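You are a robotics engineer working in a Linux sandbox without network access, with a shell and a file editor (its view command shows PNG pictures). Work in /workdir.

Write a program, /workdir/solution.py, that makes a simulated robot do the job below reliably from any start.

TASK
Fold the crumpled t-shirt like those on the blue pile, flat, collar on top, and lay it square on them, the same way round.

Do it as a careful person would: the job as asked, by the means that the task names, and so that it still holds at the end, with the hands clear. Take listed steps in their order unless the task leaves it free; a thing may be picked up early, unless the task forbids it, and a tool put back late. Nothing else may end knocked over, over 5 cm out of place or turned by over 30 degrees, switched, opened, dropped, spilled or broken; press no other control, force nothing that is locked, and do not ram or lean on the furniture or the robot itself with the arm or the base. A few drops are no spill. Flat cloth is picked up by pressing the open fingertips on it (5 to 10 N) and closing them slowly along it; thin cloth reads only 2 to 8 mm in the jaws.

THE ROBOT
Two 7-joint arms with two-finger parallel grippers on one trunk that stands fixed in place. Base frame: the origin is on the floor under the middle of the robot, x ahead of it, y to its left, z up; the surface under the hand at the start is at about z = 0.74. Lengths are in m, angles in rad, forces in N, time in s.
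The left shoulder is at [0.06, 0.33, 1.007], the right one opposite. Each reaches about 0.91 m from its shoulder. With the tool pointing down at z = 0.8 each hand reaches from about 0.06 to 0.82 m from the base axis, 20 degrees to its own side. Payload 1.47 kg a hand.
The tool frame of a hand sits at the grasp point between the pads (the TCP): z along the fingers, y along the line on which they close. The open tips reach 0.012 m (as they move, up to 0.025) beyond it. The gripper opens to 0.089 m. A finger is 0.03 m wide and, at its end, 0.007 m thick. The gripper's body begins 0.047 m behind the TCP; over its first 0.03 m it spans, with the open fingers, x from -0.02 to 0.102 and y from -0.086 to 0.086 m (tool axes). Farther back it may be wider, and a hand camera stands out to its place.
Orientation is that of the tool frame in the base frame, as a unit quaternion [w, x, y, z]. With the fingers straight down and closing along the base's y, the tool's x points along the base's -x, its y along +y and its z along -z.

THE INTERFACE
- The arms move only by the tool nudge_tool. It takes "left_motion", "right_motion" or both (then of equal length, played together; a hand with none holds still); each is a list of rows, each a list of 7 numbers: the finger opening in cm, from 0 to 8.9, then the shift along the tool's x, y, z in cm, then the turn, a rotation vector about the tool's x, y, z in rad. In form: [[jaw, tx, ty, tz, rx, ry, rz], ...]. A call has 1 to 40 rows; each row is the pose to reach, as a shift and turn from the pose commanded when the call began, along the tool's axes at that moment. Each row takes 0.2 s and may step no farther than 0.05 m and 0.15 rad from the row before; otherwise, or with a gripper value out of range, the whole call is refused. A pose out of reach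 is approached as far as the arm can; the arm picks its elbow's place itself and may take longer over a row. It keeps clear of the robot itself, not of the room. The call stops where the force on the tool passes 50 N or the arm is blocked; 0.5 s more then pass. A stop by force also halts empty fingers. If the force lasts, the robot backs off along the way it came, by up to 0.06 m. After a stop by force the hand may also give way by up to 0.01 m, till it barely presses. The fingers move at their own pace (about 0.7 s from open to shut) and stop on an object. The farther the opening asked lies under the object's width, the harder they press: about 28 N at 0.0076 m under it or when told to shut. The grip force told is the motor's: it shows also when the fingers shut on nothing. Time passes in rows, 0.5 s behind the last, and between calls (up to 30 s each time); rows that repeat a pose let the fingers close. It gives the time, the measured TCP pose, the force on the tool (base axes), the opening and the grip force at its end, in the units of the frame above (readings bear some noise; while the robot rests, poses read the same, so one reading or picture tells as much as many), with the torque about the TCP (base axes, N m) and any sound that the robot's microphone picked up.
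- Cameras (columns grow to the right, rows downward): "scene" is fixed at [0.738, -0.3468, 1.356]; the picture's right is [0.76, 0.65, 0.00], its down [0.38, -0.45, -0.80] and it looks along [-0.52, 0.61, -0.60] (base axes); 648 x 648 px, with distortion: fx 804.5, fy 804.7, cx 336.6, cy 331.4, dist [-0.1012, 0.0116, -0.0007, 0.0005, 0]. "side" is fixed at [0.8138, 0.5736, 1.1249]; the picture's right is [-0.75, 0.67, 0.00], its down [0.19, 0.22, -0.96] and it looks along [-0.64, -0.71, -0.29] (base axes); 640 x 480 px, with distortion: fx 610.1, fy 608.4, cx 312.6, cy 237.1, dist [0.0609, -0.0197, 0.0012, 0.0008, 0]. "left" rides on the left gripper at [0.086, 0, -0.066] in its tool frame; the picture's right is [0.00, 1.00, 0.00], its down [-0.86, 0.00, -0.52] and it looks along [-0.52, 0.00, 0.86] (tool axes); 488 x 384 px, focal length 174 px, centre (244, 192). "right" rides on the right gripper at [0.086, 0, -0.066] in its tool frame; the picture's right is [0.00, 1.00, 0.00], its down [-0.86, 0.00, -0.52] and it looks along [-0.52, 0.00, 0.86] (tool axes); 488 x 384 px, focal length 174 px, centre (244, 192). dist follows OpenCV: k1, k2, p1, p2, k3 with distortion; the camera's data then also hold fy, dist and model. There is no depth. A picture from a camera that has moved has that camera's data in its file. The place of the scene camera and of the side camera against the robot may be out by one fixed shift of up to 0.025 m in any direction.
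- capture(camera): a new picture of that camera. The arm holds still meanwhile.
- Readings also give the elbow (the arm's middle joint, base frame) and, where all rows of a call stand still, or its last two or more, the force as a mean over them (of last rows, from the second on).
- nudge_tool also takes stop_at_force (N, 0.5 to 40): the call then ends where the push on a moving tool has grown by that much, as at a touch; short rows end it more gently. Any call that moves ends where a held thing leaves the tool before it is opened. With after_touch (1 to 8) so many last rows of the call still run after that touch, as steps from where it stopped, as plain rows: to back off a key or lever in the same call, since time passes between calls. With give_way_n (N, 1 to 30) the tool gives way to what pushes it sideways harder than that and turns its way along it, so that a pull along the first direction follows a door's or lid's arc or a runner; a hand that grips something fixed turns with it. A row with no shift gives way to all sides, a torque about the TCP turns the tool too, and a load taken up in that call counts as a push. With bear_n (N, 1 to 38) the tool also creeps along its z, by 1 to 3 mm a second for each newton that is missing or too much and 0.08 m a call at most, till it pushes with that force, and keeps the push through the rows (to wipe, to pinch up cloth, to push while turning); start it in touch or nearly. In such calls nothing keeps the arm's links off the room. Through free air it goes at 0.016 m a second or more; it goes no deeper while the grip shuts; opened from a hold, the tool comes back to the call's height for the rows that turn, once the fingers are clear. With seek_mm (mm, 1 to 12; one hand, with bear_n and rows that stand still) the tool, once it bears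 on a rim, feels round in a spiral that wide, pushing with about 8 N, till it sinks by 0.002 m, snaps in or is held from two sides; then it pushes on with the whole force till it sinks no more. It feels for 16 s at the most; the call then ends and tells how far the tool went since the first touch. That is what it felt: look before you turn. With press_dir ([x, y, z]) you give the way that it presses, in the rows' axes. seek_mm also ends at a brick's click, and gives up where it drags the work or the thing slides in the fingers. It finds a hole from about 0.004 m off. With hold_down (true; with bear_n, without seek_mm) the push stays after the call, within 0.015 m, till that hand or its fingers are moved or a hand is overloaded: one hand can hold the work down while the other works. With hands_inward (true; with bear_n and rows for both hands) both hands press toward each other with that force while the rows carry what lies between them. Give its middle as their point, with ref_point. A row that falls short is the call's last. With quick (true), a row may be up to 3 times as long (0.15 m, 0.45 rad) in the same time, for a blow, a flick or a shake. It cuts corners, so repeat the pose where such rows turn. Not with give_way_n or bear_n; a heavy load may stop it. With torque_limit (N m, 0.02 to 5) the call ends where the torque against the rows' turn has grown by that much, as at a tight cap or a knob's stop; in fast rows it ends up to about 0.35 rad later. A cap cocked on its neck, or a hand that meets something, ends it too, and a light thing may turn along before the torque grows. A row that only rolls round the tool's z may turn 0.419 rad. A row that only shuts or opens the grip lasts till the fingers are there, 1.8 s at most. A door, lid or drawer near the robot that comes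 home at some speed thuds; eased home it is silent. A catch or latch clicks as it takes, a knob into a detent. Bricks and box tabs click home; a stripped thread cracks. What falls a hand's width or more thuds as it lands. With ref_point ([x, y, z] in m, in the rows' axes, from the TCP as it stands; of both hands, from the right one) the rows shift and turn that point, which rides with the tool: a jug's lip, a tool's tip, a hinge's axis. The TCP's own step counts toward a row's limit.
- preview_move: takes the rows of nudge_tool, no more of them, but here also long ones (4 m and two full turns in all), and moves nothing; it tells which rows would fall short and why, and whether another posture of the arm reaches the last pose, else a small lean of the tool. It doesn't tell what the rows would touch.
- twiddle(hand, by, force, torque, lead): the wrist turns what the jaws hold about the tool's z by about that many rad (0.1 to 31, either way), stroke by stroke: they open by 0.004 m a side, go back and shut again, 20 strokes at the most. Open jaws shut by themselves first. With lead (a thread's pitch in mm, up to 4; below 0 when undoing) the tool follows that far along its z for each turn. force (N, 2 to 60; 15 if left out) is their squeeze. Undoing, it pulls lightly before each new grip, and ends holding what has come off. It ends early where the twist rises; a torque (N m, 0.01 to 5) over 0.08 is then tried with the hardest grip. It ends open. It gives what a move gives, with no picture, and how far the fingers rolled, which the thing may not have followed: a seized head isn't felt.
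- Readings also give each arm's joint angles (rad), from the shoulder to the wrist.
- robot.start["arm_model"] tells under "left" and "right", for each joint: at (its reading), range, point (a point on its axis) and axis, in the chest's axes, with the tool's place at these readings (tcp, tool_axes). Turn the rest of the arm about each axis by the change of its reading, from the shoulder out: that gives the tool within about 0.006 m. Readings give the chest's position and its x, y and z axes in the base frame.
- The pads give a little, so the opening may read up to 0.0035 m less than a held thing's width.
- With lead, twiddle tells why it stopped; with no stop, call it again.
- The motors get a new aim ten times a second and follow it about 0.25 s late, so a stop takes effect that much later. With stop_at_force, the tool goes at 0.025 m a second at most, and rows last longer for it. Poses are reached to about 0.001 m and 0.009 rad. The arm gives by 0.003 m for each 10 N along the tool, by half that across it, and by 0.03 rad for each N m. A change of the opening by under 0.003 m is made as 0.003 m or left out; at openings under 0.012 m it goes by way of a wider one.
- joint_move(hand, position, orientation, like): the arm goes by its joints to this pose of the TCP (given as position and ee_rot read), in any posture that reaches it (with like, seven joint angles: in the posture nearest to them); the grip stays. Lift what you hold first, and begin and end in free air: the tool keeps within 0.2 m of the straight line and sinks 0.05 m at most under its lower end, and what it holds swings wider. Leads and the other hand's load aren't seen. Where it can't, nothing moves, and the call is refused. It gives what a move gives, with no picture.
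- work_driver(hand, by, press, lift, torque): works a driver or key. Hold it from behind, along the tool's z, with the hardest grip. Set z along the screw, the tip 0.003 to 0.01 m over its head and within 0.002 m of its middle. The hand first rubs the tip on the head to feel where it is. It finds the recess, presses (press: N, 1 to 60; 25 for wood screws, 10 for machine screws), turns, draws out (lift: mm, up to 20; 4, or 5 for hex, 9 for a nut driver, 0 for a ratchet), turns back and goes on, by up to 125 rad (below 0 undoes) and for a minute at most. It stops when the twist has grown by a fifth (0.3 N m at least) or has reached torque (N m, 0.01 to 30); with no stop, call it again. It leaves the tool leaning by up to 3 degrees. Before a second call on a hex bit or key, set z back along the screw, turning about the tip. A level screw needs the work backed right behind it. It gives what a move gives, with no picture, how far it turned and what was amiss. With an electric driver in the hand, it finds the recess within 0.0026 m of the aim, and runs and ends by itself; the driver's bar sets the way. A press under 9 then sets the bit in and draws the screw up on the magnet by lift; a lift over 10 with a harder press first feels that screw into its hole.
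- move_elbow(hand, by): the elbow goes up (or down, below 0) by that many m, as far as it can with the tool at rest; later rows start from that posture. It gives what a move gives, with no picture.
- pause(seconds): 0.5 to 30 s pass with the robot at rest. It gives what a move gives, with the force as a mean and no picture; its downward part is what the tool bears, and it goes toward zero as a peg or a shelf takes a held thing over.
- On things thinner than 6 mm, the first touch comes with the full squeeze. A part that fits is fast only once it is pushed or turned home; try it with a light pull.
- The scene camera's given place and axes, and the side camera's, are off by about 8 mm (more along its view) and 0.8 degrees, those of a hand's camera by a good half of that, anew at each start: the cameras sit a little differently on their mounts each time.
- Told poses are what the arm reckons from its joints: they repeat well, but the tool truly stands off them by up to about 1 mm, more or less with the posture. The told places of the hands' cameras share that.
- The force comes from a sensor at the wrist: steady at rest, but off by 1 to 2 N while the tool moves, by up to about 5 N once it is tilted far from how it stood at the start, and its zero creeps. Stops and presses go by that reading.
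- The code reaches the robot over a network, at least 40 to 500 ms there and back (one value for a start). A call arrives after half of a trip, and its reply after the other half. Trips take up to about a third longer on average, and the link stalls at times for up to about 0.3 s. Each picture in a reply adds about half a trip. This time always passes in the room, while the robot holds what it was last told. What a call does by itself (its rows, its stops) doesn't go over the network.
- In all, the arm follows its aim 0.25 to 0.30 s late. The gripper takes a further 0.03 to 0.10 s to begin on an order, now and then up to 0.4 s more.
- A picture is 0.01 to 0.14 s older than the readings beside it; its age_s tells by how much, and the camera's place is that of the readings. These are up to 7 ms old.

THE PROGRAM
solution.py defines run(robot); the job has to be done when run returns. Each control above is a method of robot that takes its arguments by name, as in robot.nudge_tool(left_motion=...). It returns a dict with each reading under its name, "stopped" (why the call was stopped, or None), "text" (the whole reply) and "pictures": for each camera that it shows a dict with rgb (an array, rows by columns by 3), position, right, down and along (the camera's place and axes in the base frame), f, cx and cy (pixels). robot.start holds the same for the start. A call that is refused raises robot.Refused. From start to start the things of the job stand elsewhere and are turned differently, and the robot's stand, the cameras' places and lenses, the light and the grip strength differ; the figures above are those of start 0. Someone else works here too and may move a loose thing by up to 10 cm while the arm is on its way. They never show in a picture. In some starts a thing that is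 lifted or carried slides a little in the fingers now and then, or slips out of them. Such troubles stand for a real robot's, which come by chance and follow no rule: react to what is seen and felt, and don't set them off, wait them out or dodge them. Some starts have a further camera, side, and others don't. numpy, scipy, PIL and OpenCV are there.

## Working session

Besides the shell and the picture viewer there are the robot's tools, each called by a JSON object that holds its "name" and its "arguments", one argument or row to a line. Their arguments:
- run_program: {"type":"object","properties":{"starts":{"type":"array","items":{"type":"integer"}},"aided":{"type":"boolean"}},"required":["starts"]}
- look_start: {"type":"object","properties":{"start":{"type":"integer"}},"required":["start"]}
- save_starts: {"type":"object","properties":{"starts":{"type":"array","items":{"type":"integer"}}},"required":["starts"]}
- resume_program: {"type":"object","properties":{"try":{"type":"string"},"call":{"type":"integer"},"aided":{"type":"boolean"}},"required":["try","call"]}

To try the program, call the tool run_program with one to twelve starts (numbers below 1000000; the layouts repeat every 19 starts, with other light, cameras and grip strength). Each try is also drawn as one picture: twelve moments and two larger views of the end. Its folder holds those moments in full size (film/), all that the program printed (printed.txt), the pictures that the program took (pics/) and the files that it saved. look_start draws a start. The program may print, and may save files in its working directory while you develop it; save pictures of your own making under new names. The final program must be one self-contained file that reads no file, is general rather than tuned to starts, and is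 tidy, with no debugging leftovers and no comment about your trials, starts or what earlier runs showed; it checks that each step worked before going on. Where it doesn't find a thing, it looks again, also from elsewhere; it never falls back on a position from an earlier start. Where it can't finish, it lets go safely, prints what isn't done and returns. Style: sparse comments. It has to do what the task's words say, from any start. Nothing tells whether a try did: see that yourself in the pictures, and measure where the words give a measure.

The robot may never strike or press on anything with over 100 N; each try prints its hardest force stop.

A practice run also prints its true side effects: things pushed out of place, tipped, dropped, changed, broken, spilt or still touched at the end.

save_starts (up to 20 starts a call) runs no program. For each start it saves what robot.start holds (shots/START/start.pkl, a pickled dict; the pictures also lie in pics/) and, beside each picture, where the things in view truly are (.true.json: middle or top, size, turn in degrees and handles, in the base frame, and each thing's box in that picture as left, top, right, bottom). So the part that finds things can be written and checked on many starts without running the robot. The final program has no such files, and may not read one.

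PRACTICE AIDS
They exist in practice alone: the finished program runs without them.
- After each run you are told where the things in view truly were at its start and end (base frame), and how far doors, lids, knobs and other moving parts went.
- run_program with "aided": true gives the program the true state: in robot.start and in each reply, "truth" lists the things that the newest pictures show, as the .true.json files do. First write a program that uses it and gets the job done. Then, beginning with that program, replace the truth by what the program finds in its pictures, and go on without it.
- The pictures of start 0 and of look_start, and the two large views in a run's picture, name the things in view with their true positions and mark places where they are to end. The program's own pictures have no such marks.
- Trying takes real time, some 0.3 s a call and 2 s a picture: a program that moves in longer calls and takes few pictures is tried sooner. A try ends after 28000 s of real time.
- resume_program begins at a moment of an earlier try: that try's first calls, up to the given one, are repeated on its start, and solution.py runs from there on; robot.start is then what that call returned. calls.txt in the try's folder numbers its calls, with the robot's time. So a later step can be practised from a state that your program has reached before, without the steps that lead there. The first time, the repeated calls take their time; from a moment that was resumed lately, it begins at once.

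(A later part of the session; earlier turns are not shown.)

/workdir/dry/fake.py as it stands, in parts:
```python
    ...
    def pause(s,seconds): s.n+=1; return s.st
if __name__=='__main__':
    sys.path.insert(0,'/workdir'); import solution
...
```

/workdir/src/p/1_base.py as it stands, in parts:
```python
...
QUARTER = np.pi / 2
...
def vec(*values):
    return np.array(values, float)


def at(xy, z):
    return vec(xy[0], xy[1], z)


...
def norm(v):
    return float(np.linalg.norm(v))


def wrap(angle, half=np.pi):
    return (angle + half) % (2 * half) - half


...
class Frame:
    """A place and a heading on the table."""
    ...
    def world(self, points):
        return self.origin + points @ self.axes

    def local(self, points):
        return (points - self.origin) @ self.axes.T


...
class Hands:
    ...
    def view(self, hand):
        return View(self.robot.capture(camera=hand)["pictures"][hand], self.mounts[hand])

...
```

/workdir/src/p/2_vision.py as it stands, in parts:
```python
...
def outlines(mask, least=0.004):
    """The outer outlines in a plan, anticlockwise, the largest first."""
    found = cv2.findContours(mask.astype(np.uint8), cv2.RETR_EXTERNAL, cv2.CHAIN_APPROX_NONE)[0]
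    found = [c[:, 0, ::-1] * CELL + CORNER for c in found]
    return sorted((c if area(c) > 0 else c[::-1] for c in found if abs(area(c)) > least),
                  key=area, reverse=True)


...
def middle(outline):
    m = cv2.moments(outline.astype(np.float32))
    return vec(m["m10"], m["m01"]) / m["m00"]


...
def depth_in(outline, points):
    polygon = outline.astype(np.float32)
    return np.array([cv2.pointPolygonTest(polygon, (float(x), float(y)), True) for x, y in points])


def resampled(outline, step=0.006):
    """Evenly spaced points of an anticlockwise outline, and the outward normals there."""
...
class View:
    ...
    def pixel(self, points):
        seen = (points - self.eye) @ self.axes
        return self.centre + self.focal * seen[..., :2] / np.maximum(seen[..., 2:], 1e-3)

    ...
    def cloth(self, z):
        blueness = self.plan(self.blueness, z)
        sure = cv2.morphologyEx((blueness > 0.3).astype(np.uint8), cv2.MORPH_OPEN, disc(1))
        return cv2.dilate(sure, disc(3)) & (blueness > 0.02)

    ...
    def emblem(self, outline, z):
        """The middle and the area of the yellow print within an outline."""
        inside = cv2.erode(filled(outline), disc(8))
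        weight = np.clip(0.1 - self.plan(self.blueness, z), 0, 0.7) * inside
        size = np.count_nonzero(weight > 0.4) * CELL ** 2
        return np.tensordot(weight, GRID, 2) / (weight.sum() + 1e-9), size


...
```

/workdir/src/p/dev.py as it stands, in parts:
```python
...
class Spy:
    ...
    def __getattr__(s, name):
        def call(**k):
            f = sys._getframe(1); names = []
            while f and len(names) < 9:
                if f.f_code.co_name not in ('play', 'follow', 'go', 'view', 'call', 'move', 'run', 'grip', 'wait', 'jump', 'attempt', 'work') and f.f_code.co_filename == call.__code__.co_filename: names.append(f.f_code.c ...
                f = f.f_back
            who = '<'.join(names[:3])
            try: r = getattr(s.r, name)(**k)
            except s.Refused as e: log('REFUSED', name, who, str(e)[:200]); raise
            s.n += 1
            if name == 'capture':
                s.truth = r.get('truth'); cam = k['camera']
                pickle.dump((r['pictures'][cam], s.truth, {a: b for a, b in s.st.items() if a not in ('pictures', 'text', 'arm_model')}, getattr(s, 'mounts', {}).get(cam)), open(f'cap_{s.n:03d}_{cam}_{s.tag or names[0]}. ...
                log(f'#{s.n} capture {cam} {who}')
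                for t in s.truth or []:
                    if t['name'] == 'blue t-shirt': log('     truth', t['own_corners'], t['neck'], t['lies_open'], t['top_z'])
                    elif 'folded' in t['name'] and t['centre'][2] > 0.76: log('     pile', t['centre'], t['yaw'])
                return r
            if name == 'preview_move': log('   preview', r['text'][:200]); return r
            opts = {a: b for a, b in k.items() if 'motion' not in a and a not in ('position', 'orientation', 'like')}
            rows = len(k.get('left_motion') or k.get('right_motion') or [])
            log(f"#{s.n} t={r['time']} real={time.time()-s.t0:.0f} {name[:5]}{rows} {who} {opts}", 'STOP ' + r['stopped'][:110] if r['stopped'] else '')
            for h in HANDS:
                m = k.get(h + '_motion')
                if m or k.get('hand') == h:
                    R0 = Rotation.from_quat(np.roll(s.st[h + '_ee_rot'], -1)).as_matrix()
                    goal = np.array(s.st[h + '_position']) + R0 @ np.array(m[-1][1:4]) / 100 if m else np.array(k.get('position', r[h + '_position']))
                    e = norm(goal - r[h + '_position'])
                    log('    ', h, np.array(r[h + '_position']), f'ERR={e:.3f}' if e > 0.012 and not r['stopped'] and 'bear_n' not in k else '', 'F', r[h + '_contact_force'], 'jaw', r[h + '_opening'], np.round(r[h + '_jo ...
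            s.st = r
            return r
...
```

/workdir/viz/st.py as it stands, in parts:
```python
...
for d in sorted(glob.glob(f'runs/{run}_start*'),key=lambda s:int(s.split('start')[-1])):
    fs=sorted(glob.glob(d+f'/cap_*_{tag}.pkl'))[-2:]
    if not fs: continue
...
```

```bash
cd /workdir; for d in runs/011_*; do echo -n "${d##*start} "; grep -h -E "^(CAL|PILE)|ERR|STOP|REF" $d/log.txt | cut -c1-210 | tr '\n' '|' | sed 's/, /,/g'; echo; done | cut -c1-330
cat > viz/tv.py <<'EOF'
# top-view mosaics with the solution's own View class: tv.py RUN TAG cx cy|auto half_x half_y scale cols z out
import sys,glob,pickle,os; sys.path.insert(0,'/workdir/src/p')
import numpy as np, cv2
from PIL import Image
exec(open('/workdir/src/p/1_base.py').read()+open('/workdir/src/p/2_vision.py').read())
def load(f):
    pic,truth,st,*m=pickle.load(open(f,'rb')); m=m[0] if m and m[0] is not None else np.zeros(6)
    if isinstance(truth,list): truth=([t for t in truth if t['name']=='blue t-shirt'] or [None])[0]
    return View(pic,m),truth
class Tile:
    def __init__(s,view,c,hx,hy,res,z):
        s.c,s.hx,s.hy,s.res=np.array(c[:2]),hx,hy,res
        X,Y=np.meshgrid(c[0]+hx-res*np.arange(int(2*hx/res)),c[1]+hy-res*np.arange(int(2*hy/res)),indexing='ij')
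        px=view.pixel(np.dstack([X,Y,np.full_like(X,z)])).astype('f4')
        im=cv2.remap(view.picture['rgb'],np.clip(px,-9,999),None,cv2.INTER_CUBIC)
        s.im=np.clip(im*(200/max(np.percentile(im,92),60)),0,255).astype('u1')
    def px(s,p): return (int((s.c[1]+s.hy-p[1])/s.res),int((s.c[0]+s.hx-p[0])/s.res))
    def text(s,t,p,col=(255,0,0)): x,y=s.px(p); cv2.putText(s.im,t,(x-4,y+4),0,0.4,col,1)
    def dot(s,p,col=(0,255,0),r=2): cv2.circle(s.im,s.px(p),r,col,-1)
    def poly(s,P,col=(255,255,0)): cv2.polylines(s.im,[np.array([s.px(p) for p in P],'i4')],True,col,1)
    def title(s,t): cv2.putText(s.im,t,(3,13),0,0.45,(255,255,255),1)
    def truth(s,t):
        if t:
            for k,c in enumerate(t['own_corners']+[t['neck']]): s.text('0123N'[k],c)
def mosaic(tiles,cols,out):
    tiles=[getattr(t,'im',t) for t in tiles]
    while len(tiles)%cols: tiles.append(tiles[0]*0)
    Image.fromarray(np.vstack([np.hstack(tiles[i:i+cols]) for i in range(0,len(tiles),cols)])).save(out)
def dirs(run): return sorted(sum([glob.glob(f'/workdir/runs/{r}_start*') for r in run.split(',')],[]),key=lambda s:(s.split('/')[-1][:3],int(s.split('start')[-1].split('_')[0])))
if __name__=='__main__':
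    run,tag,cx,cy,hx,hy,res,cols,z,out=sys.argv[1:11]; T=[]
    for d in dirs(run):
        for f in sorted(glob.glob(d+f'/cap_*_{tag}.pkl'))[-int(os.environ.get('N',1)):]:
            v,t=load(f); c=t['centre'] if cx=='auto' and t else (0.55,0) if cx=='auto' else (float(cx),float(cy))
            k=Tile(v,c,float(hx),float(hy),float(res),float(z)); k.truth(t); k.title(d.split('start')[-1]+' #'+f.split('cap_')[-1][:3]); T.append(k)
    mosaic(T,int(cols),out)
EOF
python3 viz/tv.py 011 heap auto 0 0.17 0.17 0.0012 5 0.745 viz/a.png
```

```text
0 CAL [-0.218,0.473,-1.515] [-0.361,0.178,-0.155] [0.539,-0.365,0.765] [[0.2,0.3],[-0.0,0.1],[-0.0,0.1],[0.1,-0.2],[0.0,-0.1],[-0.2,-0.1]]|PILE [-0.003,0.001] [-0.015,0.009] 0.767 -89.0 0.349 0.27 0.953 0.011 0.0|
1 CAL [1.635,4.098,4.641] [0.003,-0.11,-0.128] [0.436,-0.267,0.782] [[0.0,-0.4],[-0.0,0.2],[0.1,0.1],[-0.1,-0.1],[-0.1,-0.2],[-0.0,0.2]]|PILE [-0.004,-0.002] [-0.018,0.007] 0.88 -89.0 0.362 0.28 0.951 0.013 0.0|
14 CAL [1.65,-0.638,-2.763] [-0.245,-0.067,-0.143] [0.486,-0.666,0.774] [[0.0,0.1],[-0.0,0.2],[0.1,0.0],[-0.0,-0.1],[-0.0,-0.1],[-0.0,0.0]]|PILE [-0.005,-0.001] [-0.018,0.008] 0.925 -89.0 0.359 0.278 0.949 0.013 0.0|
16 CAL [-1.303,-5.686,-1.163] [-0.035,0.311,0.015] [0.387,-0.663,0.773] [[-0.0,-0.0],[0.1,0.1],[-0.1,-0.2],[0.0,0.1],[-0.1,0.1],[0.2,-0.1]]|PILE [-0.003,0.001] [-0.017,0.011] 1.01 -89.0 0.36 0.28 0.947 0.013 0.001|
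17 CAL [-2.385,4.201,0.933] [-0.106,0.249,0.141] [0.386,-0.014,0.777] [[0.1,0.0],[0.0,0.0],[-0.1,0.1],[0.1,0.0],[-0.0,-0.2],[0.0,0.1]]|PILE [-0.005,0.001] [-0.018,0.01] 1.228 -89.0 0.358 0.277 0.949 0.013 0.0|
2 CAL [-1.55,-2.688,-5.444] [-0.374,-0.228,0.164] [0.388,-0.516,0.768] [[0.0,0.8],[0.0,-0.0],[0.1,0.0],[-0.1,-0.1],[-0.1,-0.1],[-0.0,-0.0]]|PILE [-0.003,-0.002] [-0.016,0.008] 1.053 -89.0 0.356 0.275 0.948 0.013 0.001|
4 CAL [2.14,0.408,-0.264] [-0.141,0.34,-0.36] [0.539,-0.564,0.774] [[0.1,-0.0],[-0.0,0.2],[0.0,0.0],[-0.0,-0.1],[0.0,-0.0],[-0.1,0.0]]|PILE [-0.003,0.001] [-0.015,0.01] 0.978 -89.0 0.359 0.278 0.952 0.013 0.0|
5 CAL [0.384,2.825,4.6] [0.063,0.089,0.357] [0.538,-0.266,0.783] [[0.0,-0.4],[-0.1,0.0],[-0.1,-0.1],[0.0,0.2],[0.2,-0.0],[0.1,0.1]]|PILE [-0.002,-0.001] [-0.016,0.008] 1.145 -89.0 0.364 0.282 0.952 0.014 0.0|
6 CAL [-1.942,-0.76,-1.32] [-0.333,0.232,-0.336] [0.488,-0.614,0.775] [[0.0,-0.0],[0.0,0.3],[-0.0,-0.1],[0.0,0.0],[-0.1,-0.1],[0.1,-0.0]]|PILE [-0.002,0.0] [-0.016,0.01] 1.243 -89.0 0.358 0.278 0.949 0.013 0.001|
7 CAL [2.587,-1.641,-1.294] [0.028,0.474,0.042] [0.437,-0.465,0.773] [[0.1,0.1],[0.1,0.0],[0.0,0.1],[-0.0,-0.1],[-0.1,-0.1],[-0.0,0.0]]|PILE [-0.004,0.0] [-0.017,0.009] 0.832 -89.0 0.356 0.277 0.948 0.015 0.0|
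8 CAL [-2.178,2.328,-0.936] [-0.198,-0.304,0.084] [0.436,-0.716,0.774] [[-0.2,0.3],[0.1,0.2],[-0.1,0.1],[0.3,-0.2],[-0.1,-0.1],[-0.1,-0.3]]|PILE [-0.005,0.001] [-0.018,0.008] 0.94 -89.0 0.354 0.274 0.952 0.013 0.001|
9 CAL [1.458,-1.207,-3.523] [-0.258,-0.116,0.162] [0.437,-0.766,0.776] [[-0.6,0.2],[0.2,0.5],[-0.1,-0.0],[0.5,-0.0],[-0.3,-0.1],[0.4,-0.5]]|PILE [-0.002,-0.0] [-0.017,0.008] 0.804 -89.0 0.358 0.276 0.951 0.015 0.0|
```

View /workdir/viz/a.png

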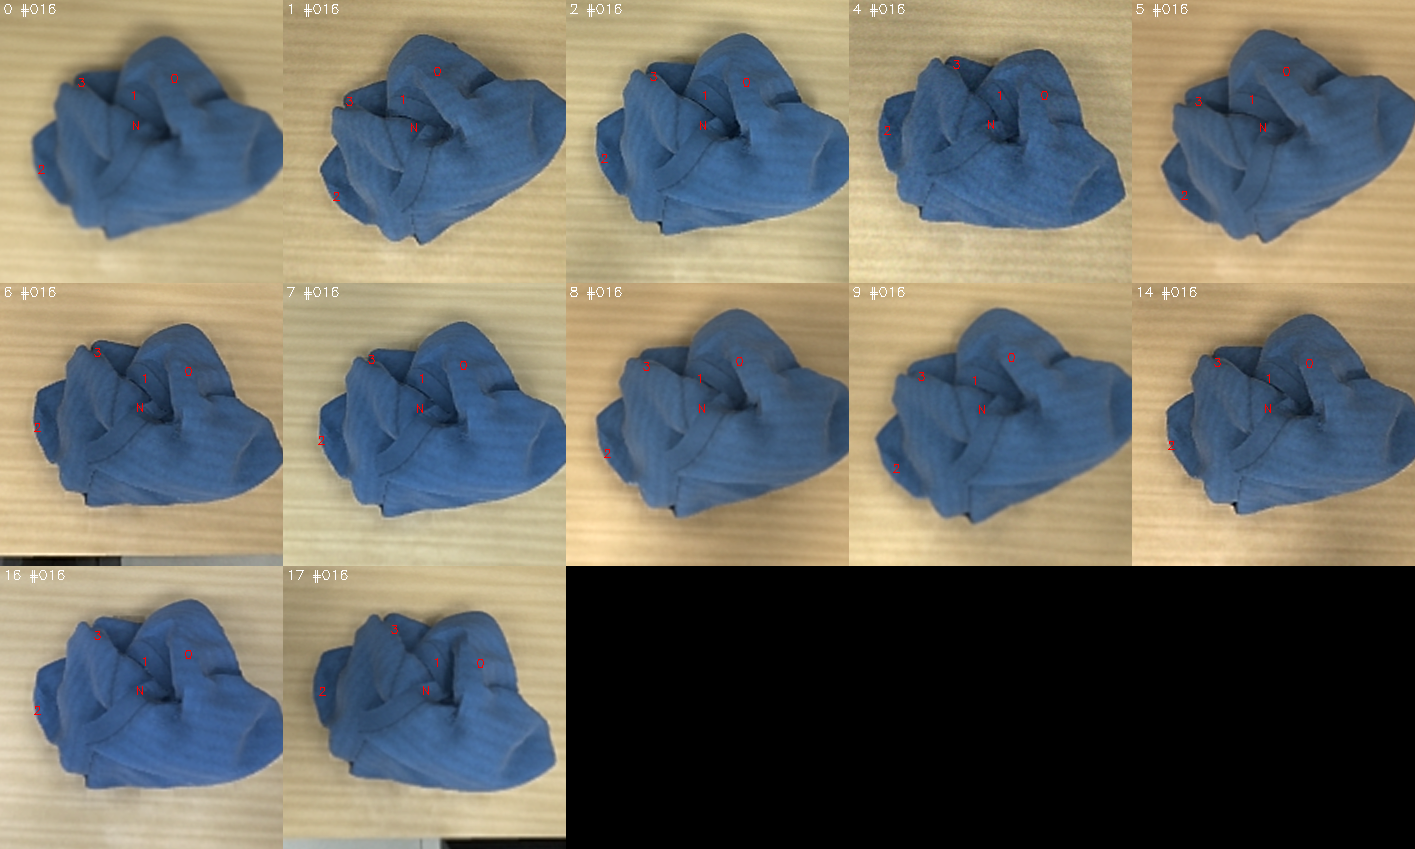

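```bash
cd /workdir/src/p && cat > 3_shirt.py <<'EOF'
# Half a shirt from the front: down from the collar's top, and across towards the wearer's left.
NECK, SHOULDER, CUFF = vec(0.0, 0.076), vec(0.069, 0.207), vec(0.18, 0.363)
ARMPIT, HEM = vec(0.282, 0.237), vec(0.68, 0.235)
HALF_SHIRT = np.array([(0.68, 0.0), HEM, ARMPIT, (0.30, 0.283), CUFF, SHOULDER, NECK, (0.016, 0.04), (0.022, 0.0)])
SHIRT = np.vstack([HALF_SHIRT, HALF_SHIRT[-2:0:-1] * (1, -1)])
EDGE, EDGE_NORMALS = resampled(SHIRT)


class Shirt:
    """The shirt's pattern, laid where it agrees best with an outline.

    The frame has its origin between the collar's points and its x towards the hem.
    """

    def __init__(self, outline, shown=np.ones(len(EDGE), bool)):
        self.outline = outline
        self.points, self.normals = resampled(outline)
        self.tree = cKDTree(np.hstack([self.points, 0.02 * self.normals]))
        self.edge, self.edge_normals = EDGE[shown], EDGE_NORMALS[shown]
        self.weights = np.where(self.edge[:, 0] < 0.08, 2.0, 1.0)
        self.frame = max((self.refined(frame) for frame in self.guesses()), key=self.score)
        self.misses = self.matches(self.frame)[0]

    def guesses(self):
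        votes = []
        for angle in np.arange(0, 2 * np.pi, 0.05):
            axes = Frame((0, 0), angle).axes
            mine, theirs = np.nonzero(self.edge_normals @ axes @ self.normals.T > 0.975)
            cells = np.round((self.points[theirs] - self.edge[mine] @ axes + 2) / 0.012).astype(int)
            tally = np.zeros((400, 400), np.float32)
            np.add.at(tally, tuple(cells.T), self.weights[mine])
            tally = cv2.blur(tally, (2, 2))
            best = np.unravel_index(tally.argmax(), tally.shape)
            votes.append((tally[best], angle, (vec(*best) - 0.5) * 0.012 - 2))
        return [Frame(origin, angle) for _, angle, origin in sorted(votes, key=lambda v: -v[0])[:20]]

    def matches(self, frame):
        return self.tree.query(np.hstack([frame.world(self.edge), 0.02 * self.edge_normals @ frame.axes]))

    def refined(self, frame):
        for reach in (0.02, 0.015, 0.012, 0.01, 0.008, 0.008, 0.008, 0.008):
            misses, nearest = self.matches(frame)
            weights = np.sqrt(self.weights) * np.exp(-0.5 * (misses / reach) ** 2)
            arms, normals = self.edge @ frame.axes, self.normals[nearest]
            rows = np.c_[normals, arms[:, 0] * normals[:, 1] - arms[:, 1] * normals[:, 0]] * weights[:, None]
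            gaps = np.sum((self.points[nearest] - frame.origin - arms) * normals, 1) * weights
            step = np.linalg.solve(rows.T @ rows + 0.01 * np.eye(3), rows.T @ gaps)
            frame = Frame(frame.origin + step[:2], frame.angle + step[2])
        return frame

    def score(self, frame):
        outside = np.count_nonzero(depth_in(SHIRT, frame.local(self.points)) < -0.025)
        return self.weights @ np.exp(-0.5 * (self.matches(frame)[0] / 0.008) ** 2) - 0.5 * outside

    def agrees(self, down, across, within=0.012):
        """The share of the pattern's edge in this window along which the outline runs."""
        window = np.all((self.edge >= (down[0], min(across))) & (self.edge <= (down[1], max(across))), 1)
        return float(np.mean(self.misses[window] < within))

    def covers(self, down, across):
        spots = np.stack(np.meshgrid(np.linspace(*down, 15), np.linspace(*across, 15)), -1).reshape(-1, 2)
        return float(np.mean(depth_in(self.outline, self.frame.world(spots)) > 0))


EOF
cat > /workdir/viz/fit1.py <<'EOF'
import sys,time; sys.path.insert(0,'/workdir/viz')
from tv import *
exec(open('/workdir/src/p/3_shirt.py').read())
T=[]
for run,tag in (a.split(':') for a in sys.argv[1:]):
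  for d in dirs(run):
    fs=sorted(glob.glob(d+f'/cap_*_right_{tag}.pkl'))
    if not fs: continue
    v,t=load(fs[-1]); t0=time.time()
    o=min(outlines(v.cloth(0.744),0.03),key=lambda o:norm(middle(o)-t['centre'][:2]))
    s=Shirt(o); k=Tile(v,(0.6,0),0.4,0.52,0.0036,0.744); k.poly(s.frame.world(SHIRT))
    for p in s.frame.world(s.edge[s.misses<0.012]): k.dot(p,(255,0,0),1)
    k.title(f"{d.split('start')[-1]} sc{s.score(s.frame):.0f} n{s.agrees((0,0.08),(-0.2,0.2)):.2f} c{s.covers((0.08,0.66),(-0.19,0.19)):.2f} e{v.emblem(o,0.744)[1]*1e4:.0f}"); T.append(k)
mosaic(T,5,'/workdir/viz/a.png'); print(time.time()-t0)
EOF
cd /workdir; python3 viz/fit1.py 008:diag 008:flat 010:flat
python3 - <<'EOF'
import sys; sys.path.insert(0,'/workdir/viz')
from tv import *
for d in dirs('011'):
    v,t=load(glob.glob(d+'/cap_*_heap.pkl')[0])
    o=min(outlines(v.cloth(0.745),0.02),key=lambda o:norm(middle(o)-t['centre'][:2]))
    m=cv2.moments(o.astype('f4')); a=0.5*np.arctan2(2*m['mu11'],m['mu20']-m['mu02']); a=QUARTER+wrap(a-QUARTER,QUARTER)
    f=Frame(middle(o),a); L=f.local(o); e=L[np.abs(L[:,1])<0.01][:,0].max()
    print(d[-7:],round(np.degrees(a)),(f.local(np.array(t['own_corners'][2][:2]))-(e,0)).round(3),L[L[:,0].argmax()].round(3),end=' | ')
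EOF
```

```text
1.4826843738555908
_start0 94 [-0.009  0.021] [0.146 0.011] | _start1 109 [-0.008  0.024] [ 0.146 -0.008] | _start2 89 [-0.01   0.022] [ 0.15  -0.019] | _start4 76 [-0.012  0.013] [0.145 0.005] | _start5 108 [-0.015  0.03 ] [ 0.147 -0.009] | _start6 82 [-0.007  0.023] [0.144 0.01 ] | _start7 88 [-0.003  0.02 ] [ 0.145 -0.017] | _start8 97 [-0.009  0.023] [0.154 0.006] | _start9 105 [-0.015  0.026] [ 0.156 -0.008] | start14 92 [-0.003  0.024] [0.149 0.013] | start16 81 [-0.009  0.028] [0.149 0.004] | start17 73 [-0.015  0.022] [0.145 0.005] | 
```

View /workdir/viz/a.png

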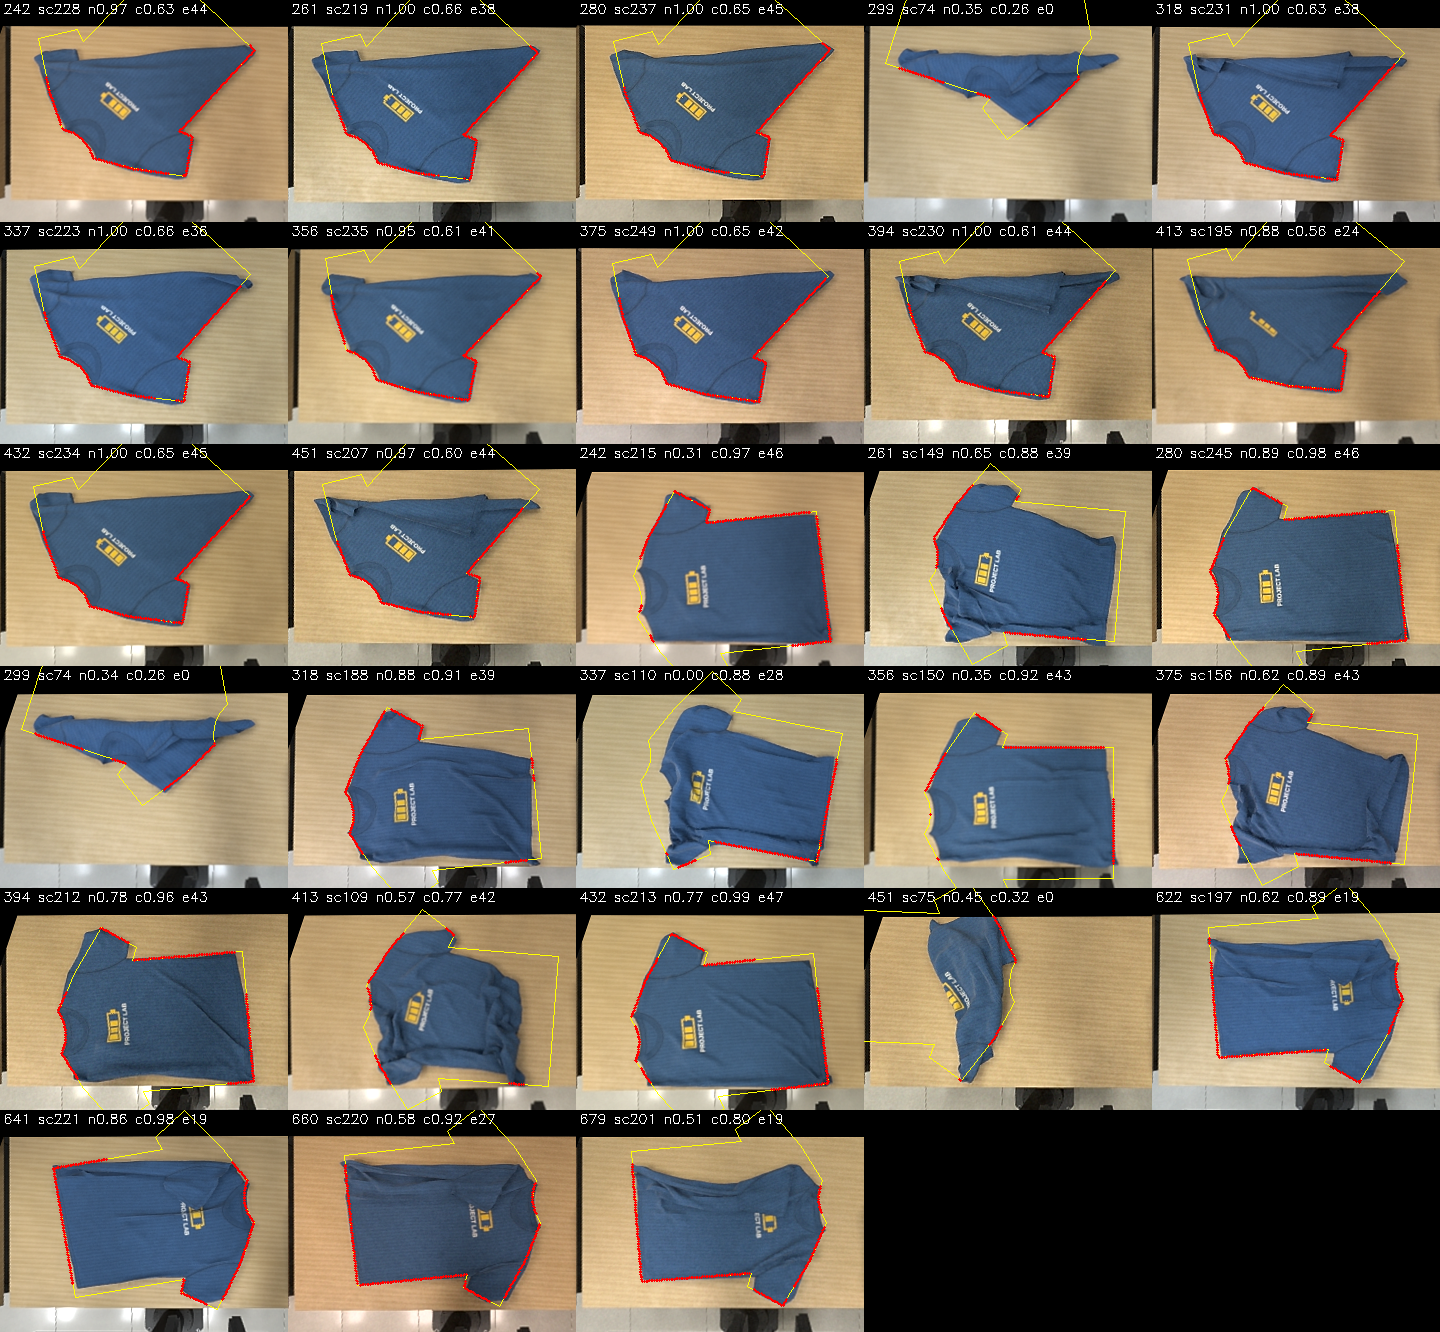

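```bash
cd /workdir; grep -h "^taut" runs/010_*/log.txt | awk '{printf "%.3f>%.3f  ",$2,$3}'; echo
cat > viz/fit2.py <<'EOF'
import sys,time; sys.path.insert(0,'/workdir/viz')
from tv import *
exec(open('/workdir/src/p/3_shirt.py').read())
im=np.full((420,760,3),255,'u1'); E=[]
px=lambda p:(int(30+p[0]*1000),int(20+abs(p[1])*1000))
for run,tag,ids,col in (('008','diag',(242,261,280,337,356,375,432),(0,0,255)),('008','flat',(242,280,394,432),(255,0,0)),('010','flat',(622,660,679),(0,160,0))):
  for i in ids:
    v,t=load(sorted(glob.glob(f'runs/{run}_start{i}/cap_*_right_{tag}.pkl'))[-1])
    o=min(outlines(v.cloth(0.744),0.03),key=lambda o:norm(middle(o)-t['centre'][:2]))
    s=Shirt(o); L=s.frame.local(s.points)
    for p in L[np.abs(depth_in(SHIRT,L))<0.025]: cv2.circle(im,px(p),1,col,-1)
    if run=='008': E.append(s.frame.local(v.emblem(o,0.744)[0]))
cv2.polylines(im,[np.array([px(p) for p in HALF_SHIRT])],False,(0,0,0),1)
for x in range(0,720,50): cv2.line(im,(30+x,0),(30+x,8),(0,0,0))
Image.fromarray(cv2.resize(im,None,fx=1.5,fy=1.5)).save('viz/a.png'); print(np.round(E,3).tolist())
EOF
python3 viz/fit2.py; python3 viz/tv.py 010 diag 0.6 0 0.4 0.52 0.0043 6 0.744 viz/b.png
```

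```text
0.189>0.196  0.134>0.140  0.159>0.169  0.133>0.139  0.130>0.150  0.136>0.151  0.190>0.201  0.134>0.141  0.160>0.172  0.139>0.140  0.130>0.149  0.136>0.152  0.190>0.201  0.134>0.139  0.160>0.165  0.136>0.146  0.295>0.295  0.190>0.210  0.133>0.136  0.282>0.302  0.213>0.233  0.125>0.140  0.283>0.303  0.187>0.207  0.112>0.127  0.272>0.292  0.213>0.233  0.126>0.140  
[[0.193, -0.005], [0.197, 0.001], [0.195, 0.0], [0.199, 0.002], [0.193, -0.007], [0.197, -0.002], [0.197, -0.001], [0.208, 0.006], [0.196, -0.001], [0.195, 0.003], [0.2, -0.002]]
```

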